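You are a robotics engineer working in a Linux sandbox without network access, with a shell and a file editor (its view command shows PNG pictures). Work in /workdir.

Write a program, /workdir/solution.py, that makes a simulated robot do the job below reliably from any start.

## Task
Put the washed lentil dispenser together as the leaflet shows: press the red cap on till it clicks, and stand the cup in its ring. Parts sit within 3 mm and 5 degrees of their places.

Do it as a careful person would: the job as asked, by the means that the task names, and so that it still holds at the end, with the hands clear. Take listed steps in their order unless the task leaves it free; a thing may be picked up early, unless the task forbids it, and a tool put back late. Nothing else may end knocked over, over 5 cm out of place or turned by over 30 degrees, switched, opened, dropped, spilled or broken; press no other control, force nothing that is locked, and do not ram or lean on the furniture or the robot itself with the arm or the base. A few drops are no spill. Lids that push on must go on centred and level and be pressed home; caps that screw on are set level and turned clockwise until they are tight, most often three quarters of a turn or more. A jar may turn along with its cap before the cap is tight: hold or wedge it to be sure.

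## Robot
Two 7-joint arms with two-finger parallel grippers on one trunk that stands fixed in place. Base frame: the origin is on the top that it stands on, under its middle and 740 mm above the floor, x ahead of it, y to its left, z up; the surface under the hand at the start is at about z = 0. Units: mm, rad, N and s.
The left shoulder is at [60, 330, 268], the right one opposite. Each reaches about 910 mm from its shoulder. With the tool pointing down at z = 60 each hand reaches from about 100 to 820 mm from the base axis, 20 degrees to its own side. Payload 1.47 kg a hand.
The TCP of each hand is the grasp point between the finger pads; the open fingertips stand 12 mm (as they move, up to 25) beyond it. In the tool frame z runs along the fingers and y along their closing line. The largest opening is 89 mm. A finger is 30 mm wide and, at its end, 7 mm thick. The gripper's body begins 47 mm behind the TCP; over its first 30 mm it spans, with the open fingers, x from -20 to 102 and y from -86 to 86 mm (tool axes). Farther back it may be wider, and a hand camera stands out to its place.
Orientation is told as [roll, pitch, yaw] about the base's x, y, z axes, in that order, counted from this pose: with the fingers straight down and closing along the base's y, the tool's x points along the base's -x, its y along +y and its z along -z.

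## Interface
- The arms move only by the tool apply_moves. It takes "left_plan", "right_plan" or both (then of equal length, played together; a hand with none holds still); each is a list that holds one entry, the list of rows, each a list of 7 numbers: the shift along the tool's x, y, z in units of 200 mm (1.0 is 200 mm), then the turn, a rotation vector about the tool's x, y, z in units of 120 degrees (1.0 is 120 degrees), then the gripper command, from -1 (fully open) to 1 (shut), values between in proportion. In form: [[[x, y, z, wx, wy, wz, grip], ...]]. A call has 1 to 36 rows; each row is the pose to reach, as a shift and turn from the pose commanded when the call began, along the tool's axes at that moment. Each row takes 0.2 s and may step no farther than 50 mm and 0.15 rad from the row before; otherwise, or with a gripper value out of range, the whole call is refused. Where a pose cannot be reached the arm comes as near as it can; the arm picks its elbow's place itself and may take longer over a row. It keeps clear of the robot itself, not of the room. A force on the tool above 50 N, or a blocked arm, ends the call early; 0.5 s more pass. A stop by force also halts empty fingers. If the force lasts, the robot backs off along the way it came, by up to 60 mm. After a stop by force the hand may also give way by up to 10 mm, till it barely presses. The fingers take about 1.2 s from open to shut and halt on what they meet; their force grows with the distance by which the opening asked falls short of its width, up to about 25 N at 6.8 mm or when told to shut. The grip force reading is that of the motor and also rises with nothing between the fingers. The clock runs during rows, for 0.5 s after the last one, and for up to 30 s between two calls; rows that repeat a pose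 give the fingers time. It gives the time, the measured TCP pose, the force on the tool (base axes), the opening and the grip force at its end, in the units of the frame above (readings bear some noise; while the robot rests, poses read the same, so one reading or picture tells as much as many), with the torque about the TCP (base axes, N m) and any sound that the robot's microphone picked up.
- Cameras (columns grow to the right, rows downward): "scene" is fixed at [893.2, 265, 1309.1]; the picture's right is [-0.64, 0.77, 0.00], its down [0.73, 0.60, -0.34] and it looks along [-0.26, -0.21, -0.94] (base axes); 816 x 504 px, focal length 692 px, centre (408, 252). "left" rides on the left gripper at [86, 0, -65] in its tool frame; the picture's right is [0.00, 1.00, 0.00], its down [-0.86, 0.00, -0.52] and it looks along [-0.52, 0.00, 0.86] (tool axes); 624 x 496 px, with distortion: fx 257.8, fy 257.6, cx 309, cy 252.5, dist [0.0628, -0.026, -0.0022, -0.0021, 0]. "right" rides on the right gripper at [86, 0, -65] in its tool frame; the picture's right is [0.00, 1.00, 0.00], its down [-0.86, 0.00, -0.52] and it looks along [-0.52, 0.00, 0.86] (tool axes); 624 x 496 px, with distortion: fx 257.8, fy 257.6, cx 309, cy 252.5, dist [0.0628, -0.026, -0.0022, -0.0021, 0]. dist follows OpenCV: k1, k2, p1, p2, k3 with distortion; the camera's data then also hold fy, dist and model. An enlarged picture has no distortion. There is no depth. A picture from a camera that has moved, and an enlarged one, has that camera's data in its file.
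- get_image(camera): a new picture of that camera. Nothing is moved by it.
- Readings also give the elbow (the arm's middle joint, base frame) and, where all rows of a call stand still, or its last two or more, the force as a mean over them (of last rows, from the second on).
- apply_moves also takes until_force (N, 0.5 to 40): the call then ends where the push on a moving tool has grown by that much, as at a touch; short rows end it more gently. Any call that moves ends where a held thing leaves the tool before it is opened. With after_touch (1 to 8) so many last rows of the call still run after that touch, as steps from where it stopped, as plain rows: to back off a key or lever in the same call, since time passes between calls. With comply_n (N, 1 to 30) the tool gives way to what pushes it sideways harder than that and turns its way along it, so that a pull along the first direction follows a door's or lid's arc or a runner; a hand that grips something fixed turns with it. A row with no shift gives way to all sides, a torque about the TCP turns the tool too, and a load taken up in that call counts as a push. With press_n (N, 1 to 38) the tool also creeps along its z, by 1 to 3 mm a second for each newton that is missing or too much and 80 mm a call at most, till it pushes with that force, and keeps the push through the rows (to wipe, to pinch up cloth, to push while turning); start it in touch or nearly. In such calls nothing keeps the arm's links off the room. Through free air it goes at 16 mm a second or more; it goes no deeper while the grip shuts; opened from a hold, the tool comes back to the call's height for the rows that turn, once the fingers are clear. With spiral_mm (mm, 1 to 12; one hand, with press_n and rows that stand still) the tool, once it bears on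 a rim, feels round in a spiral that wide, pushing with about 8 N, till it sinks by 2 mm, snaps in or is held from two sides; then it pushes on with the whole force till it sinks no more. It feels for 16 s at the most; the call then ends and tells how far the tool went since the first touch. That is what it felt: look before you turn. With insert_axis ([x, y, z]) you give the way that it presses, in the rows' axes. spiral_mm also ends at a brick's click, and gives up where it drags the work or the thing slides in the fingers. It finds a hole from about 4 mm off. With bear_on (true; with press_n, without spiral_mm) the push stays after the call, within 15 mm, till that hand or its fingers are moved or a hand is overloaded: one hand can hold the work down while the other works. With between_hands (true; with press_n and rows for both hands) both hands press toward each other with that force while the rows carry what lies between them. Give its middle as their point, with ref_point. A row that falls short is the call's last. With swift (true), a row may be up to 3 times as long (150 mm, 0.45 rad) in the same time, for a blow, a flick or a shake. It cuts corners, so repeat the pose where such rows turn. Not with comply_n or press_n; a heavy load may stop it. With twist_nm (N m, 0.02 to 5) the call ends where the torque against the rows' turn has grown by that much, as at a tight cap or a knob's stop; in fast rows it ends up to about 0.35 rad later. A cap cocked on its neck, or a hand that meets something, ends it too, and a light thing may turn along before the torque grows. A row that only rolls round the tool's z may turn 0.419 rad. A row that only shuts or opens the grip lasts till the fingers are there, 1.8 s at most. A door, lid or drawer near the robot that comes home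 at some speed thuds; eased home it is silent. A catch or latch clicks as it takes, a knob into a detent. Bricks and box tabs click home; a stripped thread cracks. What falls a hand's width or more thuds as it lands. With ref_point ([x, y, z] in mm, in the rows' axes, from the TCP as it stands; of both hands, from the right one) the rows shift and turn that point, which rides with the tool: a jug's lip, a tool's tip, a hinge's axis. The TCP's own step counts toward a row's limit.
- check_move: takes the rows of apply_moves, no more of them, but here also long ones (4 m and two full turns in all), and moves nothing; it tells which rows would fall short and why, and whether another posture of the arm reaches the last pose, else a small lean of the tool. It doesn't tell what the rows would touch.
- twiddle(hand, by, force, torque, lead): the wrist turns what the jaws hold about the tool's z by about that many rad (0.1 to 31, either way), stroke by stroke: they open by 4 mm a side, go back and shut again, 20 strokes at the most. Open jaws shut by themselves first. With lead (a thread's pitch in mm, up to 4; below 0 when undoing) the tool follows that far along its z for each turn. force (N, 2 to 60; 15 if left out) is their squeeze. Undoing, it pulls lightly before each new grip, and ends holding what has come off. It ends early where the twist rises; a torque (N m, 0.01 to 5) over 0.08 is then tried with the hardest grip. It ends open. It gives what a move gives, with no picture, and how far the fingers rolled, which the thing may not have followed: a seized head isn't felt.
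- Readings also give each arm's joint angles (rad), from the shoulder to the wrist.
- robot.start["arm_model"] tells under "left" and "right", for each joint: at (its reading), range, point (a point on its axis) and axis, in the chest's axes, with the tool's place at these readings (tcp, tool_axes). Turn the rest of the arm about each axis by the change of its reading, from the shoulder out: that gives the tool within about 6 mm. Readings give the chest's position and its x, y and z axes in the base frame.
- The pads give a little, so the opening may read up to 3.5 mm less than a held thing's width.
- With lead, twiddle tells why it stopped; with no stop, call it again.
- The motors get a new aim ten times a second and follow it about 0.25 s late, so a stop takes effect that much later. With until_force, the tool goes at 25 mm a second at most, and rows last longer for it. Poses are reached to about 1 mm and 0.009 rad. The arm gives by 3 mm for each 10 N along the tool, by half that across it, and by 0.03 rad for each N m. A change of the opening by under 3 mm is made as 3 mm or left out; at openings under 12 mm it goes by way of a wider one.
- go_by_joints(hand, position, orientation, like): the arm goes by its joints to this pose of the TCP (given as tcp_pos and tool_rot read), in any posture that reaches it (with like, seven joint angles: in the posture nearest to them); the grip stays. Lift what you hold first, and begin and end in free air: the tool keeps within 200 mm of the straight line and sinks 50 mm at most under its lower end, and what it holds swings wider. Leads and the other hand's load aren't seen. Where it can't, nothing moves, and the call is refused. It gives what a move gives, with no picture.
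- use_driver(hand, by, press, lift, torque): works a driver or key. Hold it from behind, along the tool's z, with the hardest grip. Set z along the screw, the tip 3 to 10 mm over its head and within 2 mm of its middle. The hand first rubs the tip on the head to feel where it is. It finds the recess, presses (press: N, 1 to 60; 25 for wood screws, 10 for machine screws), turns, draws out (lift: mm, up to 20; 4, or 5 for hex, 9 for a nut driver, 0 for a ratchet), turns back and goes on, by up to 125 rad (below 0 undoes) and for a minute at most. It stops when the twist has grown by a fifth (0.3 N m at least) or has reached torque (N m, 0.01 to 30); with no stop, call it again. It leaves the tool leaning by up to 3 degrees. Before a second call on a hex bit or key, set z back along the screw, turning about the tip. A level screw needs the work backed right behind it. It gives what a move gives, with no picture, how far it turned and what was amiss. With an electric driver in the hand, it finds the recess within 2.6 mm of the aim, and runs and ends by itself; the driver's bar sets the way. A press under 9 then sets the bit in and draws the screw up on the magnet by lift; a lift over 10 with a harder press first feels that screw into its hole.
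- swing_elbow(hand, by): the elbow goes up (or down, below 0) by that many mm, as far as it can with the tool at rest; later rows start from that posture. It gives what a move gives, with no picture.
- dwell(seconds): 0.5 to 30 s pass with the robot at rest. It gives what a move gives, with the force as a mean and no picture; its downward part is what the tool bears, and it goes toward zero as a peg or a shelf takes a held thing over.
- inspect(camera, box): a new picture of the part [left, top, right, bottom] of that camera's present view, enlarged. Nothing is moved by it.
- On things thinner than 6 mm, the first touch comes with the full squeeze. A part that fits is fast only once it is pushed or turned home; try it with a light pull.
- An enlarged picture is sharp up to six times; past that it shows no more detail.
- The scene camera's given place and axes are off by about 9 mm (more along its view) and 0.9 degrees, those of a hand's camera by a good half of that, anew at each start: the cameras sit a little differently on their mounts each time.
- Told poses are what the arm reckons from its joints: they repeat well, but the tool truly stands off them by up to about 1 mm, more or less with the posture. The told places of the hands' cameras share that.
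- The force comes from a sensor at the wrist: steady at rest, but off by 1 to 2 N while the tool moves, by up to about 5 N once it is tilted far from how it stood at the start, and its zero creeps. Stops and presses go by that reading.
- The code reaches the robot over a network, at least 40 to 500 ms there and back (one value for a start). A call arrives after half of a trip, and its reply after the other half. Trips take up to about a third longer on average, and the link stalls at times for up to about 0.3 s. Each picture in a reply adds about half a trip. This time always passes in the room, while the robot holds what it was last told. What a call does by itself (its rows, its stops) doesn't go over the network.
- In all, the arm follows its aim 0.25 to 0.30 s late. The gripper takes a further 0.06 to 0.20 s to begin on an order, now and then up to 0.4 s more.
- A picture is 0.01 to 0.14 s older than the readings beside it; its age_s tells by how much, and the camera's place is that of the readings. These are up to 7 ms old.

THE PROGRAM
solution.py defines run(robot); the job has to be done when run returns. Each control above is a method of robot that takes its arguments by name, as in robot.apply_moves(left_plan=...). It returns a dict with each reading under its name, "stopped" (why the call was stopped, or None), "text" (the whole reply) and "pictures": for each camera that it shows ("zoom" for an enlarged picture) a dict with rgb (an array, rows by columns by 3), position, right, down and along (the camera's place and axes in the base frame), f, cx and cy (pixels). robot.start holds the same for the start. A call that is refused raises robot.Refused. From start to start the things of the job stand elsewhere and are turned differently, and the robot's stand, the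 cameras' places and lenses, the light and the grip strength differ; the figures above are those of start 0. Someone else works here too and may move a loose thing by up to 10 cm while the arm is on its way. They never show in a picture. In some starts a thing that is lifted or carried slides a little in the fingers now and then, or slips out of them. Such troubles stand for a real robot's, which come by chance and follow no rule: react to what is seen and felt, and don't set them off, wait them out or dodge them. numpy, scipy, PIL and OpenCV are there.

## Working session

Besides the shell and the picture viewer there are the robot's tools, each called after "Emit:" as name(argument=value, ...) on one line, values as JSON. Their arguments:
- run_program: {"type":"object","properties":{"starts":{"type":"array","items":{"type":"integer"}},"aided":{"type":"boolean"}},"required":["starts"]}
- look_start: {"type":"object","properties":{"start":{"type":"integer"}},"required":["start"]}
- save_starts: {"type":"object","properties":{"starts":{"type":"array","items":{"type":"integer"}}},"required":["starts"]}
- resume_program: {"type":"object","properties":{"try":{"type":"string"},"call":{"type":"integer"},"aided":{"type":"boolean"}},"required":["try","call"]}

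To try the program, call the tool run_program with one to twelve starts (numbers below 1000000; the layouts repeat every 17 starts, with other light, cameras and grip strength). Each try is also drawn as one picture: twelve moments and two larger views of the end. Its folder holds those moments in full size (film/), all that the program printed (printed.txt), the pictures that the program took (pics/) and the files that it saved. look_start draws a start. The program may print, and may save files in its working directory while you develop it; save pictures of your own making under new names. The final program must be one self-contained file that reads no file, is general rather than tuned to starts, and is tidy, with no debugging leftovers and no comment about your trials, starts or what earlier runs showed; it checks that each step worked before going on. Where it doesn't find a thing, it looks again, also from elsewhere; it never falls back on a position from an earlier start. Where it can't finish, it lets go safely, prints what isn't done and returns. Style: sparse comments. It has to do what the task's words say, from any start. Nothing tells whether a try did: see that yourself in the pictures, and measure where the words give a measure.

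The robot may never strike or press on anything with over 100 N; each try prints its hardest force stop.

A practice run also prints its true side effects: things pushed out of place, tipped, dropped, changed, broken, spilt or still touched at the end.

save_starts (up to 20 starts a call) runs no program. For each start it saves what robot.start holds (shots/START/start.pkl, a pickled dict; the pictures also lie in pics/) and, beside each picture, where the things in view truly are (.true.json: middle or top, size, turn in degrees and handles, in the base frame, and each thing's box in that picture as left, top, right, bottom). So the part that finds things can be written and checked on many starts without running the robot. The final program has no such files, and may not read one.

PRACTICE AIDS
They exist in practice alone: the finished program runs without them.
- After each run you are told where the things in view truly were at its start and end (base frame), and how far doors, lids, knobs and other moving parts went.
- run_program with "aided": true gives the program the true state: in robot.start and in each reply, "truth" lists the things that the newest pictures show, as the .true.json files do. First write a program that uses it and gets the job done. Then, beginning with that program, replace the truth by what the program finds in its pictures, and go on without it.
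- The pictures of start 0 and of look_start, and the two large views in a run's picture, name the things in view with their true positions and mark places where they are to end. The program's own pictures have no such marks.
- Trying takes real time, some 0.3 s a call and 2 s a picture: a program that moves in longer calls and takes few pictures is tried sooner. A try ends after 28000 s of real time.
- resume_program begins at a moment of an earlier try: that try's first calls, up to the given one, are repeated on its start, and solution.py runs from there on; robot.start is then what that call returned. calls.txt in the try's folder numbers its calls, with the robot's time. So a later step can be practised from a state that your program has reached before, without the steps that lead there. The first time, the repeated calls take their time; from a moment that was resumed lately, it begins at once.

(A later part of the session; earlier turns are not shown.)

```bash
cd /workdir/dev; cat g_job.py
```

```text
# ---------------------------------------------------------------- the job

KNOB_FACE, CAP_FACE = at(22), turn(Z, 180) @ at(18)
TRIAL_OFFSETS = [(0, 0), (0, 0), (1.2, 0), (-1.2, 0), (0, 1.2), (0, -1.2)]


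def aligned(name, T, reference):
    """The same pose of the part, counted so that it is turned least from the reference."""
    return min((T @ S for S in SEATS[name].turns), key=lambda one: apart(one, reference)[1])


class Job:
    def __init__(self, robot):
        self.link, self.world = Link(robot), World()
        self.places, self.fitted = self.world.places, self.world.fitted
        self.arms = [Arm(self.link, self.world, side) for side in ("right", "left")]
        self.arms[0].other, self.arms[1].other = self.arms[::-1]
        self.eyes = Eyes(self.world, self.arms)
        self.grips = all_grips()
        self.surveyed, self.lost, self.fumbled = False, set(), False

    def seat(self, name):
        return self.places[SEATS[name].mate] @ SEATS[name].T

    def fits(self, name, grips=None, arms=None):
        ways = []
        for arm in arms or self.arms:
            own = ways_to_fit(arm, name, self.seat(name), grips or self.grips[name])
            if own and name == "cap":
                backings = ways_to_push(arm.other, self.places["axle"] @ KNOB_FACE)
                own = [way._replace(cost=with_backing(way, backings)[0]) for way in own]
            ways += [way for way in own if way.cost < np.inf]
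        return ways

    def via_table(self, name, takes, fits):
        """One of these grips, and a way to set the part down from it where a grip that fits can take it."""
        def at_spots(spots, ways):
            return [way for arm in self.arms for way in ways_to_take(arm, name, spots, used(ways, arm, 9))]

        pairs = []
        for _ in range(12 if takes and fits else 0):
            spots = free_places(self.world, name, 8)
            retakes = followed(at_spots(spots, fits), fits)
            for spot in spots:
                retake = cheapest(way for way in retakes if any(np.allclose(spot @ S, way.part) for S in SEATS[name].turns))
                downs = at_spots([spot], takes) if retake else []
                take = cheapest(followed(takes, downs))
                if take:
                    down = cheapest(way for way in downs if way.arm is take.arm and way.grip is take.grip)
                    pairs.append((take.cost + retake.cost, take, down))
            if len(pairs) > 3:
                break
        if not pairs:
            raise Missing(name, "lies so that no grip takes it to its seat")
        return min(pairs, key=lambda pair: pair[0])[1:]

    def plan(self, name):
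        """A way to take the part, and a way to set it down for another grip if it can't go straight to its seat."""
        takes = [way for arm in self.arms for way in ways_to_take(arm, name, [self.places[name]], self.grips[name])]
        fits = self.fits(name)
        direct = cheapest(followed(takes, fits))
        if direct and direct.cost < cheapest(takes).cost + cheapest(fits).cost + 2.5:
            return direct, None
        try:
            return self.via_table(name, takes, fits)
        except Missing:
            if direct:
                return direct, None
            raise

    def grasp(self, name, arm, grip, part, posture):
        arm.grip(grip.opening)
        arm.travel(posture)
        expected = part
        for back in (85, 35, 0):
            part = self.places[name] = self.eyes.see(arm, name, part, 4, 4)
            if not near(part, expected, 10, 15):
                raise Setback(f"the {name} has moved")
            if back:
                arm.glide(part @ grip.T @ at(z=-back))
        arm.settle(part @ grip.T @ at(z=-35))
        arm.way_out = [arm.T]
        arm.move(part @ grip.T, 3, until_force=6)
        if not near(arm.T, part @ grip.T, 3, 2):
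            raise Setback(f"the fingers met something on their way to the {name}")
        part = self.places[name] = self.eyes.see(arm, name, part, 2, 2)
        arm.grip(0)
        if arm.gap < 1 or abs(arm.gap - grip.width) > 5:
            arm.grip(grip.opening)
            raise Missing(name)
        arm.held, arm.hold, arm.pinch = name, inv(arm.T) @ self.places.pop(name), grip
        arm.way_out, arm.clarity = [], 1.0

    def take(self, name, way):
        arm = way.arm
        arm.other.park()
        self.grasp(name, arm, way.grip, way.part, way.postures[0])
        arm.glide(at(z=20) @ arm.T, 4)
        arm.glide(at(z=120) @ arm.T, 20)
        self.eyes.see_held(arm)

    def let_go(self, arm):
        arm.relax()
        self.places[arm.held] = arm.T @ arm.hold
        arm.held, arm.way_out = None, []
        arm.grip(arm.pinch.opening)
        arm.glide(arm.T @ at(z=-25), 5)
        arm.glide(arm.T @ at(z=-60), 20)

    def set_down(self, way):
        arm, name = way.arm, way.arm.held
        arm.other.park()
        arm.travel(way.postures[-1])
        if not self.fumbled:
            self.eyes.see_held(arm)
        goal = way.part @ inv(arm.hold)
        arm.glide(at(z=70 if self.fumbled else 30) @ goal)
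        arm.rest = arm.force
        arm.move(at(z=-2) @ goal, 3, until_force=4)
        if self.fumbled or not near(arm.T, goal, 4, 2):
            self.lost.add(name)
        self.fumbled = False
        self.let_go(arm)
        arm.rise()

    def put_away(self, arm):
        """Sets the held part down wherever there is room."""
        for _ in range(10):
            way = cheapest(ways_to_take(arm, arm.held, free_places(self.world, arm.held, 12), [arm.grip_now]))
            if way:
                return self.set_down(way)
        raise Setback(f"there is no room to set the {arm.held} down")

    def line_up(self, arm, S, offset):
        """Brings the held part to this offset from its seat, by sight, and gives the seat."""
        for _ in range(3):
            seat = self.eyes.see_seat(arm)
            there = near(arm.T @ arm.hold, seat @ pose(offset) @ S, 1, 0.7)
            arm.settle(seat @ pose(offset) @ S @ inv(arm.hold))
            if there:
                break
        return seat

    def push_home(self, arm, seat, axis, step=1.5, **options):
        """Pushes the held part along the axis as far as its seat; tells how far short it stays."""
        def short():
            return (seat - arm.T @ arm.hold)[:3, 3] @ axis

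        for _ in range(2):
            if short() > 1.5 and (arm.rest - arm.force) @ axis < 3:
                arm.move(pose((short() + 1) * axis) @ arm.T, step, **{"until_force": 5, **options})
        return short()

    def lower(self, arm, seat):
        """A part that can't be seen in the hand is also let go a little short, to be looked at and put right."""
        return self.push_home(arm, seat, -Z, 2.5, until_force=4) < (7 if arm.pinch.blind else 2.5)

    def slide_tray(self, arm, seat):
        arm.move(at(z=(seat - arm.T @ arm.hold)[2, 3] + 2.5) @ arm.T, 3, until_force=5)
        if self.push_home(arm, seat @ at(y=-9), seat[:3, 1], 4, until_force=7, comply_n=3) > 3:
            return False
        short = self.push_home(arm, seat @ at(y=3), seat[:3, 1], 2, until_force=4)
        arm.relax()
        return short < 9 and self.lower(arm, seat)

    def thread_axle(self, arm, seat):
        """The collar enters only when centred and barely pressed, so the last stretch is made weaving."""
        axis = -seat[:3, 0]
        if self.push_home(arm, seat @ at(6), axis, 2, until_force=4) > 2:
            return False
        phases = np.arange(1, 13) * np.pi / 6
        weave = np.c_[-phases / 6, np.sin(phases), 1.5 * np.sin(2 * phases)] @ seat[:3, :3].T
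        for _ in range(12):
            if (arm.T @ arm.hold - seat)[:3, 3] @ axis > 1.8 or (arm.rest - arm.force) @ axis > 4:
                break
            arm.nudge(weave)
        return True

    def set_finger(self, way, name, face):
        """Sets the hand's shut fingers on an end face of the axle or cap."""
        arm = way.arm
        arm.grip(0)
        arm.travel(way.postures[0])
        self.places[name] = self.eyes.see(arm, name, self.places[name], 2, 0.5)
        arm.glide(finger_on(self.places[name] @ face @ at(18), way.part))
        arm.way_out, arm.rest = [arm.T], arm.force
        arm.settle(finger_on(self.places[name] @ face @ at(4), way.part))
        arm.glide(finger_on(self.places[name] @ face @ at(1), way.part), 1)

    def back_knob(self, way):
        """Sets the other hand on the knob, clear of this way, so that the axle can't slide out."""
        backing = with_backing(way, ways_to_push(way.arm.other, self.places["axle"] @ KNOB_FACE))[1]
        if not backing:
            raise Setback("no hand can back the knob")
        way.arm.park()
        self.set_finger(backing, "axle", KNOB_FACE)
        return backing

    def squeeze(self, arm, axis, force):
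        """Both hands work toward that force between them and keep their lines; tells whether it clicked."""
        hands = {arm: axis, arm.other: -axis}
        lines = {hand: hand.T for hand in hands}
        for _ in range(30):
            push, backing = ((hand.rest - hand.force) @ inward for hand, inward in hands.items())
            missing = force - (push + backing) / 2
            if abs(missing) < 1.2 or (force and (abs(push - backing) > 7 or (arm.T - lines[arm])[:3, 3] @ axis > 14)):
                break
            step = np.clip(0.45 * missing, -2.5, 1.3)
            forced_back = (arm.other.T - lines[arm.other])[:3, 3] @ axis
            shift = np.clip(0.25 * (backing - push) - 0.7 * max(0, forced_back - 1.5), -1.3, 1.3)
            advances = {arm: step + shift, arm.other: step * (push > 1.5) - shift}
            plans = {}
            for hand, inward in hands.items():
                depth = (hand.T - lines[hand])[:3, 3] @ inward + advances[hand]
                plans[f"{hand.side}_plan"] = hand.rows([pose(depth * inward) @ lines[hand]] * 3)
            reply = self.link.call("apply_moves", **plans)
            log("sq", *[(hand.T - lines[hand])[:3, 3] @ np.array([axis, np.cross(Z, axis), Z]).T for hand in hands], *["%.1f" % ((hand.rest - hand.force) @ inward) for hand, inward in hands.items()])
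            if reply["stopped"] or (force and self.link.clicked):
                break

    def start_cap(self, arm, seat):
        """Slips the cap over the pin and pushes as hard as the grip allows."""
        axis, self.link.clicked = seat[:3, 0], False
        for depth in (-9, -6):
            arm.move(pose(((seat @ at(depth) - arm.T @ arm.hold)[:3, 3] @ axis) * axis) @ arm.T, 1.5)
            log("poke", depth, (inv(seat) @ arm.T @ arm.hold)[:3, 3], (arm.rest - arm.force) @ axis)
            if (arm.rest - arm.force) @ axis > 1.5:
                return False
        self.squeeze(arm, axis, 6)
        entered = (inv(seat) @ arm.T @ arm.hold)[0, 3] > -6
        for force in (16, 0)[not entered or self.link.clicked:]:
            self.squeeze(arm, axis, force)
        return entered

    def click_cap(self, arm, backing):
        """The cap would slide in a grip, so it is pressed on its end face."""
        push = with_backing(backing, ways_to_push(arm, self.places["cap"] @ CAP_FACE))[1]
        if not push:
            raise Setback("no hand can press the cap")
        arm.rise()
        self.set_finger(push, "cap", CAP_FACE)
        for force in (35, 0):
            self.squeeze(arm, self.seat("cap")[:3, 0], force)
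        self.withdraw()
        if not self.link.clicked:
            raise Setback("the cap did not click")

    def insert(self, way):
        """From the line-up place into the seat, with new tries a little to each side; then lets go and looks."""
        arm, name, offset = way.arm, way.arm.held, np.array(way.offsets[-1])
        enter = {"tray": self.slide_tray, "axle": self.thread_axle, "cap": self.start_cap}.get(name, self.lower)
        for a, b in TRIAL_OFFSETS:
            aside = (0, b, a + 0.5) if name in ("axle", "cap") else (a, b, 0)
            seat = self.line_up(arm, way.part, offset + aside)
            arm.way_out.append(arm.T)
            arm.rest = arm.force
            if enter(arm, seat):
                break
            log("blocked", name, (inv(seat) @ arm.T @ arm.hold)[:3, 3])
            arm.glide(arm.way_out.pop(), 5)
        else:
            raise Fumbled(f"the {name} does not go in")
        log("entered", name, (inv(seat) @ arm.T @ arm.hold)[:3, 3])
        self.let_go(arm)

    def confirm(self, arm, name):
        """Looks whether the part sits in its place, and counts it as fitted if so."""
        arm.rise()
        if name == "axle":
            self.eyes.face(arm, self.places[name][:3, 3], heading(self.places[name][:3, 1]))
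        self.eyes.see_stand(arm)
        mate = SEATS[name].mate
        view = arm.look(np.r_[around(name, self.places[name]), around(mate, self.places[mate], 4)])
        seat = self.eyes.see_mate(arm, name, view)
        self.places[mate] = seat @ inv(SEATS[name].T)
        T = self.places[name] = aligned(name, self.eyes.see(arm, name, self.places[name], 3, 3, view), seat)
        log("confirm", name, _d(LEVEL, inv(seat) @ T))
        shift = (inv(seat) @ T)[:3, 3]
        turned = angle(T[:3, 0], seat[:3, 0]) if name in ("wheel", "axle", "cap") else apart(T, seat)[1]
        if norm(shift) > 2.8 or turned > 4 or (name == "axle" and shift[0] > 1.8):
            raise Setback(f"the {name} is not home")
        self.fitted.append(name)

    def install(self, way):
        arm, name = way.arm, way.arm.held
        backing = self.back_knob(way) if name == "cap" else arm.other.park()
        arm.travel(way.postures[0])
        self.eyes.see_held(arm)
        self.eyes.see_stand(arm)
        for offset in way.offsets:
            arm.way_out.append(arm.T)
            arm.glide(self.seat(name) @ pose(offset) @ way.part @ inv(arm.hold), 12)
            if offset is way.offsets[-2]:
                self.eyes.see_seat(arm)
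        self.insert(way)
        if name == "cap" and not self.link.clicked:
            self.click_cap(arm, backing)
        self.confirm(arm, name)

    def reseat(self, name):
        """Takes a part that sits badly where it is, and puts it in anew."""
        way = cheapest(self.fits(name))
        if not way:
            raise Setback(f"no grip fits the {name} where it is")
        way.arm.other.park()
        if name == "cap":
            self.click_cap(way.arm, self.back_knob(way))
        else:
            part = aligned(name, self.places[name], self.seat(name) @ way.part)
            self.grasp(name, way.arm, way.grip, part, way.postures[-1])
            way.arm.glide(pose(self.seat(name)[:3, :3] @ way.offsets[-1]) @ way.arm.T, 4)
            self.insert(way)
        self.confirm(way.arm, name)

    def advance(self, name):
        """One go at the part, from wherever it is now."""
        holder = next((arm for arm in self.arms if arm.held), None)
        if holder and (self.fumbled or holder.held != name):
            return self.put_away(holder)
        if not holder:
            if name not in self.places:
                raise Missing(name, "has not been seen")
            if near(aligned(name, self.places[name], self.seat(name)), self.seat(name), 25, 15):
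                return self.reseat(name)
            take, down = self.plan(name)
            self.take(name, take)
            if down:
                return self.set_down(down)
            holder = take.arm
        way = cheapest(self.fits(name, [holder.grip_now], [holder]))
        return self.install(way) if way else self.put_away(holder)

    def withdraw(self):
        """Takes both hands out into the open; a part that has left the fingers is to be looked for below them."""
        for arm in self.arms:
            if arm.held and self.link.call("dwell", seconds=1.5) and arm.gap < 1:
                place = arm.T @ arm.hold
                self.places[arm.held] = at(z=KINDS[arm.held].height - apply(place, SHAPES[arm.held].centre)[2]) @ place
                self.lost.add(arm.held)
                self.fumbled, arm.held = False, None
            while arm.way_out:
                arm.move(arm.way_out.pop(), 6, until_force=12)
            arm.rise()

    def review(self):
        for name in self.eyes.review():
            self.fitted.remove(name)
            self.lost.add(name)

    def find_lost(self):
        if self.lost & {"stand", *self.fitted}:
            self.eyes.search("stand")
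            self.lost -= {"stand", *self.fitted}
            self.review()
        for name in sorted(self.lost):
            self.eyes.search(name)
            self.lost.remove(name)

    def undone(self):
        return [name for name in SEATS if name not in self.fitted]

    def work(self):
        """Goes from step to step until all is done, or until one step has been begun a dozen times."""
        goes = Counter()
        while goes[len(self.fitted)] < 12:
            goes[len(self.fitted)] += 1
            try:
                self.withdraw()
                if not self.surveyed:
                    self.eyes.survey()
                    self.surveyed = True
                self.find_lost()
                if self.undone():
                    self.advance(self.undone()[0])
                else:
                    self.review()
                    if not self.undone():
                        return
            except Setback as setback:
                print(f"Setback: {setback}.")
                self.lost |= {setback.name} if isinstance(setback, Missing) else set()
                self.fumbled |= isinstance(setback, Fumbled)

    def stand_down(self):
        """Sets down what is still held and takes the hands clear."""
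        for arm in self.arms * 2:
            try:
                self.withdraw()
                if arm.held:
                    self.fumbled = True
                    self.put_away(arm)
                arm.park()
            except Setback as setback:
                print(f"Setback: {setback}.")


def run(robot):
    job = Job(robot)
    job.work()
    job.stand_down()
    print(f"Not fitted: {', '.join(job.undone())}." if job.undone() else "The dispenser is put together.")
```

```bash
cd /workdir/dev; cat f_plan.py g_eyes.py
```

```text
# ---------------------------------------------------------------- choosing grips and ways

Way = namedtuple("Way", "cost arm grip tools postures part offsets")
LIFT = at(z=140)


def cheapest(ways):
    return min(ways, key=lambda way: way.cost, default=None)


def used(ways, arm, count=None):
    """The grips in this arm's ways, the cheapest first; of too many, the best few and a random choice of the rest."""
    grips = list({id(way.grip): way.grip for way in sorted(ways, key=lambda way: way.cost) if way.arm is arm}.values())
    return grips[:3] + [grips[k] for k in 3 + RNG.permutation(len(grips[3:]))[:count]]


def followed(firsts, seconds):
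    """Those of the first ways after which one of the second can follow in the same grip, at the cost of both."""
    costs = {(way.arm, id(way.grip)): way.cost for way in sorted(seconds, key=lambda way: -way.cost)}
    return [way._replace(cost=way.cost + costs[way.arm, id(way.grip)])
            for way in firsts if (way.arm, id(way.grip)) in costs]


def aloft(T):
    return at(z=max(0, 175 - T[2, 3])) @ T


def rate(arm, options, skip):
    """The possible ones among ways that have no postures yet."""
    widths = {(way.grip.opening, way.grip.width + 1) for way in options}
    hands = {pair: np.r_[hand_balls(pair[0]), finger_balls(pair[1])] for pair in widths}
    ways = []
    for first in range(0, len(options), 200):
        batch = options[first:first + 200]
        costs, postures = arm.assess(np.array([way.tools for way in batch]),
                                     np.array([hands[way.grip.opening, way.grip.width + 1] for way in batch]), skip)
        ways += [way._replace(cost=way.cost + cost, postures=q)
                 for way, cost, q in zip(batch, costs, postures) if cost < np.inf]
    return ways


def ways_to_take(arm, name, places, grips):
    """Ways to come down on the part at each of these places and lift it; backward, they set it down."""
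    options = []
    for T, grip, S in product(places, grips, SEATS[name].turns):
        G = T @ S @ grip.T
        if G[2, 2] < -0.25:
            tools = [aloft(G @ BACK_OFF), G @ BACK_OFF, G, LIFT @ G]
            options.append(Way(grip.cost, arm, grip, tools, None, T @ S, None))
    return rate(arm, options, [name])


def ways_to_fit(arm, name, seat, grips):
    """Ways to bring the part to its seat and draw the hand back."""
    options, loose = [], [other for other in SEATS if other not in arm.world.fitted and other != name]
    for k, offsets in enumerate(WAYS_IN[name]):
        stops = np.array([seat @ pose(offset) for offset in [*offsets, (0, 0, 0)]])
        swept = load_balls(name, np.concatenate(np.linspace(stops[:-1], stops[1:], 6)))
        if arm.world.room(swept, set(SHAPES) - {"leaflet", *loose}).min() > 4:
            for grip, S in product(grips, SEATS[name].turns):
                G = stops @ S @ grip.T
                if G[0, 2, 2] < -0.25:
                    tools = [*G, G[-1] @ BACK_OFF, aloft(G[-1] @ BACK_OFF)]
                    options.append(Way(1.5 * k * (name == "tray"), arm, grip, tools, None, S, offsets))
    return rate(arm, options, [name])


def finger_on(face, orientation):
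    """The tool pose of that orientation whose shut fingertips touch the middle of a face that looks along +x."""
    corners = np.array(list(product((-14, 14), (-6.5, 6.5), [fingertip(0) - 1])))
    depth = apply(orientation, corners)[:, 0]
    touching = corners[depth < depth.min() + 2].mean(0)
    return face @ at(apply(orientation, touching)[0] - depth.min() + 1, 0, 0) @ orientation @ pose(-touching)


def ways_to_push(arm, face):
    """Ways to set the shut fingers on a face."""
    options, shut = [], Grip(None, 0, 0, 0, False)
    for lean, side, roll in product((12, 25, 40, 55), range(-60, 61, 20), range(0, 360, 90)):
        orientation = turn(X, side) @ turn(Y, lean) @ downward(roll)
        tools = [finger_on(face @ at(*offset), orientation) for offset in ((30, 0, 55), (18, 0, 0), (0, 0, 0))]
        options.append(Way(0.3 * (roll == 180), arm, shut, tools, None, orientation, None))
    return rate(arm, options, ["axle", "cap"])


def with_backing(way, backings):
    """The cheapest backing way that keeps clear of this way's arm, and the cost of the two."""
    def body(one, k):
        return np.r_[carried(one.tools[k], hand_balls(one.grip.opening)), one.arm.chain.link_balls(one.postures[k])]

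    if not backings:
        return np.inf, None
    own = np.concatenate([body(way, k) for k in (1, 2)])
    room = ball_room(np.array([np.r_[body(backing, 0), body(backing, 2)] for backing in backings]), own)
    costs = np.where(room > 6, np.array([backing.cost for backing in backings]) + 25 / room.clip(1, 40), np.inf)
    return way.cost + costs.min(), backings[costs.argmin()]


def free_places(world, name, count=60):
    """Level places, on a board or on the bare table, where the part could be set down with room round it."""
    shape, places = SHAPES[name], []
    attitude = {"wheel": turn(X, 45), "axle": turn(Y, -13.5)}.get(name, LEVEL) @ pose(-shape.centre)
    attitude = at(z=-apply(attitude, shape.corners)[:, 2].min()) @ attitude
    foot = circle((0, 0, 4), Z, norm(apply(attitude, shape.corners)[:, :2]).max() + 8, 12)
    boards = [board for board in world.places if "board" in board]
    for _ in range(3000):
        T = at(RNG.uniform(360, 610), RNG.uniform(-400, 400)) @ turn(Z, RNG.uniform(0, 360))
        rim = apply(T, foot)
        raised = sum((SHAPES[board].distance(apply(inv(world.places[board]), rim)) < 0 for board in boards), np.zeros(12))
        above = np.c_[np.r_[rim, T[None, :3, 3]] + 30 * Z, np.zeros(13)]
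        if raised.min() == raised.max() and world.room(above, [name, "unseen", *boards]) > 22:
            places.append(at(z=9 * raised[0]) @ T @ attitude)
            if len(places) == count:
                break
    return places


# ---------------------------------------------------------------- looking

LIKELY, POSSIBLE = 0.3, 0.22
NO_MATCH = Match(None, POSSIBLE, 0, None)
STAR = np.r_[np.eye(3), -np.eye(3)]


def around(name, T, margin=12.0):
    """Corners of a box round the thing."""
    shape = SHAPES[name]
    return apply(T, list(product(*zip(shape.low - margin, shape.high + margin))))


class Eyes:
    """Keeps the places of things up to date with the hands' cameras."""

    def __init__(self, world, arms):
        self.world, self.places, self.arms = world, world.places, arms

    def arm_for(self, point):
        arm = min(self.arms, key=lambda arm: norm(point - arm.chain.shoulder) + 1000 * bool(arm.held))
        arm.other.park()
        return arm

    def from_two_sides(self, arm, centre, distances, extent):
        views = []
        for side in (-17, 17):
            arm.visit([arm.aimed(downward(azimuth, pitch, side * arm.outward), centre, distance)
                       for azimuth in (0, arm.azimuth(centre)) for distance in distances for pitch in (31, 38, 15)])
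            views.append(arm.look(centre + extent))
        return views

    def overview(self, arm, centre):
        """Two wide pictures of the table round a point, and then six close ones."""
        views = self.from_two_sides(arm, centre, (520, 450), square(230, 350, 0))
        return views + [arm.look(centre + (x, y, 0) + square(110, 120, 0)) for x in (-105, 105) for y in (-225, 0, 225)]

    def from_all_round(self, arm, points):
        """Four pictures that hold these points."""
        arm.other.park()
        middle, views = (points.min(0) + points.max(0)) / 2, []
        for swing, pitch, side in ((0, 40, 0), (100, 0, 0), (0, 5, 22), (-100, 0, 0)):
            arm.visit([arm.aimed(downward(arm.azimuth(middle) + swing + extra, pitch + lean, side), middle, distance)
                       for lean in (0, 15) for distance in (330, 380, 430) for extra in (0, 15, -15, -0.3 * swing)])
            views.append(arm.look(points))
        return views

    def best_match(self, name, spot, views, upset=False):
        """The best match round a spot, unless it would stick in something else."""
        match = best_match(name, spot, views, self.world.covers(pose(spot)), upset)
        skip = set(SHAPES) - {"leaflet", "stand"}
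        return NO_MATCH if name in SEATS and self.world.room(load_balls(name, match.T), skip) < -10 else match

    def close_match(self, name, spot):
        """The best match round a spot in two new pictures from close by."""
        extent = (SHAPES[name].radius + KINDS[name].span) * STAR
        try:
            views = self.from_two_sides(self.arm_for(spot), spot, (290, 350, 410), extent)
        except NoWay:
            return NO_MATCH
        return best(self.best_match(name, spot, views, upset) for upset in (False, True))

    def pick_out(self, name, overviews):
        """The best match among the spots of the thing's colour; doubtful ones get a closer look."""
        sure, tried = KINDS[name].sure, []
        spots = [ranked for views in overviews for ranked in enumerate(colour_spots(name, views[:2], self.places))]
        for rank, spot in sorted(spots, key=lambda ranked: ranked[0]):
            views = [view for views in overviews for view in views if view.shows(spot[None])[0]][-4:]
            match = self.best_match(name, spot, views)
            if match.quality > sure:
                return match
            tried.append((match.quality - 0.1 * rank, match, spot))
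        found = best([NO_MATCH] + [match for _, match, _ in tried])
        for _, _, spot in sorted(tried, key=lambda one: -one[0])[:3 * (name in SEATS)]:
            if found.quality < sure:
                found = best([found, self.close_match(name, spot)])
        return found

    def search(self, name):
        """Finds a thing anew: at its last place, round that place, then all over the table."""
        last = apply(self.places.get(name, at(480)), SHAPES[name].centre)
        found = self.close_match(name, last) if name in SEATS else NO_MATCH
        for x, y in (np.clip(last[:2], (420, -400), (560, 400)), (530, 290), (530, -290), (400, 0)):
            if found.quality < KINDS[name].sure - 0.05:
                centre = np.array([x, y, 20.0])
                found = best([found, self.pick_out(name, [self.overview(self.arm_for(centre), centre)])])
        if found.T is None:
            raise Missing(name, "is nowhere to be seen")
        self.world.put(name, found.T)

    def survey(self):
        centres = [np.array([530, 290 * arm.outward, 20.0]) for arm in self.arms]
        overviews = [self.overview(self.arm_for(centre), centre) for centre in centres]
        self.note("stand", best(self.pick_out("stand", [views]) for views in overviews))
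        if "stand" not in self.places:
            self.search("stand")
        for arm, views in list(zip(self.arms, overviews))[::-1]:
            self.calibrate(arm)
            for view in views:
                view.T = view.told @ arm.correction
        for name, centre, pitches in (("leaflet", (190, 0, 130), (-15, 0)), ("basket", (305, -590, 80), (10, 20))):
            arm.visit([arm.aimed(downward(azimuth, pitch), centre, distance)
                       for distance in (500, 450) for pitch in pitches for azimuth in (0, -30, 30, 60, -60)])
            self.note(name, best_match(name, np.array(centre), [arm.look(centre + 270 * STAR)], {}))
        for name in ("sieve", "wheel", "cup", "cap", "tray", "axle", "lid", "housing", "hopper"):
            self.note(name, self.pick_out(name, overviews))
        for arm, views in zip(self.arms, overviews):
            self.note(f"{arm.side} board", self.pick_out(f"{arm.side} board", [views[:2]]))
        for name in {"wheel", "axle", "cap"} & set(self.places):
            T = self.places[name]
            self.places[name + " rest"] = pose(T[:3, 3]) @ turn(Z, heading(T[:3, 0]))

    def note(self, name, match):
        if match.quality > POSSIBLE:
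            self.places[name] = match.T

    def calibrate(self, arm):
        """Measures how the hand's camera sits on its mount, from four views of the stand."""
        stand = self.places["stand"]
        views = self.from_all_round(arm, around("stand", stand, 20))
        for mm, degrees in ((11, 2), (3, 1), (1.5, 0.5)):
            matches = [fit("stand", stand, [view], {}, mm, degrees) for view in views]
            correction, stand = mount_correction(views, matches)
            for view in views:
                view.T = view.told @ correction
        log("calib", *["%.2f %.1f %.1f |" % (m.quality, *apart(m.T, stand)) for m in matches])
        if not all(match.quality > LIKELY and near(match.T, stand, 3, 1) for match in matches):
            raise Setback("the views of the stand disagree")
        arm.correction, self.places["stand"] = correction, stand

    def review(self):
        """Looks the dispenser over, and gives the fitted parts that have left their places."""
        names, gone = ["stand", *self.world.fitted], []
        points = np.concatenate([around(name, self.places[name]) for name in names])
        views = self.from_all_round(self.arm_for(points.mean(0)), points)
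        for name in names:
            guess = self.places[name]
            covers = {other: T for other, T in self.world.covers(guess).items() if other not in gone}
            match = fit(name, guess, views, covers, 2, 2)
            log("review", name, "q %.2f seen %.2f" % (match.quality, match.seen), _d(guess, match.T), _d(LEVEL, inv(self.places["stand"]) @ match.T))
            if name == "stand":
                self.world.put(name, match.T)
            elif match.seen > 0.4 and match.quality < 0.18:
                gone.append(name)
        return gone

    def match(self, arm, name, guess, view, *slack):
        covers = self.world.covers(guess) | ({arm.held: arm.T @ arm.hold} if arm.held else {})
        return fit(name, guess, [view], covers, *slack)

    def see(self, arm, name, guess, mm, degrees, view=None):
        """The pose of a thing that should be near the guess."""
        match = self.match(arm, name, guess, view or arm.look(around(name, guess)), mm, degrees)
        if match.quality < POSSIBLE:
            raise Missing(name)
        return match.T

    def see_held(self, arm, view=None):
        """Measures how the part sits between the fingers; if it matches worse than before, it may have slid."""
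        if arm.pinch.blind:
            return
        name, guess, axes = arm.held, arm.T @ arm.hold, arm.T[:3, :3]
        mm, degrees = np.array([[5, 2.5, 5], [3, 8, 3]])
        wide = None if view else arm.look(around(name, guess, 20))
        match = self.match(arm, name, guess, view or wide, mm / 2, degrees / 2, axes)
        if match.quality < 0.8 * arm.clarity:
            wide = wide or arm.look(around(name, guess, 20))
            slides = [arm.T @ at(x, 0, z) @ turn(Y, swing) @ arm.hold
                      for x, z in ((0, 0), (0, 10), (-10, 4), (10, 4)) for swing in (0, -20, 20)]
            slid = max((self.match(arm, name, T, wide, mm, degrees, axes) for T in slides),
                       key=lambda one: one.quality * min(one.seen, 0.2))
            if slid.quality > 1.15 * match.quality and slid.seen > 0.12:
                match = slid
        if match.quality < POSSIBLE:
            raise Fumbled(f"the {name} cannot be made out in the hand")
        arm.hold, arm.clarity = inv(arm.T) @ match.T, match.quality

    def see_stand(self, arm):
        """Notes the stand's place; a view of little of it only tells whether it has stayed."""
        guess = self.places["stand"]
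        match = self.match(arm, "stand", guess, arm.look(around("stand", guess)), (5, 5, 1.5), (0.1, 0.1, 3))
        if match.seen > 0.05 and match.quality < POSSIBLE:
            raise Missing("stand")
        if match.seen > 0.18 or (match.seen > 0.05 and not near(match.T, guess, 4.5, 2)):
            self.world.put("stand", match.T)

    def see_mate(self, arm, name, view):
        """The part's seat, going by the thing it goes on as far as that is in sight."""
        mate = SEATS[name].mate
        tilt = 0.1 if mate == "stand" else 0.3
        match = self.match(arm, mate, self.places[mate], view, (1.5, 1.5, 0.4), (tilt, tilt, 1.5))
        if match.seen > 0.18 and match.quality < POSSIBLE:
            raise Missing(mate)
        return (match.T if match.seen > 0.07 and match.quality > POSSIBLE else self.places[mate]) @ SEATS[name].T

    def see_seat(self, arm):
        """Measures the held part and what it goes on in one picture, and gives the seat."""
        mate = SEATS[arm.held].mate
        view = arm.look(np.r_[around(arm.held, arm.T @ arm.hold, 6), around(mate, self.places[mate], 6)])
        self.see_held(arm, view)
        return self.see_mate(arm, arm.held, view)

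    def face(self, arm, point, azimuth):
        """Takes the camera over a point, to see along the azimuth or against it."""
        arm.visit([arm.aimed(downward(azimuth + half + extra, pitch), point, 210)
                   for extra in (0, 30, -30, 90) for pitch in (20, 35) for half in (0, 180)])
```

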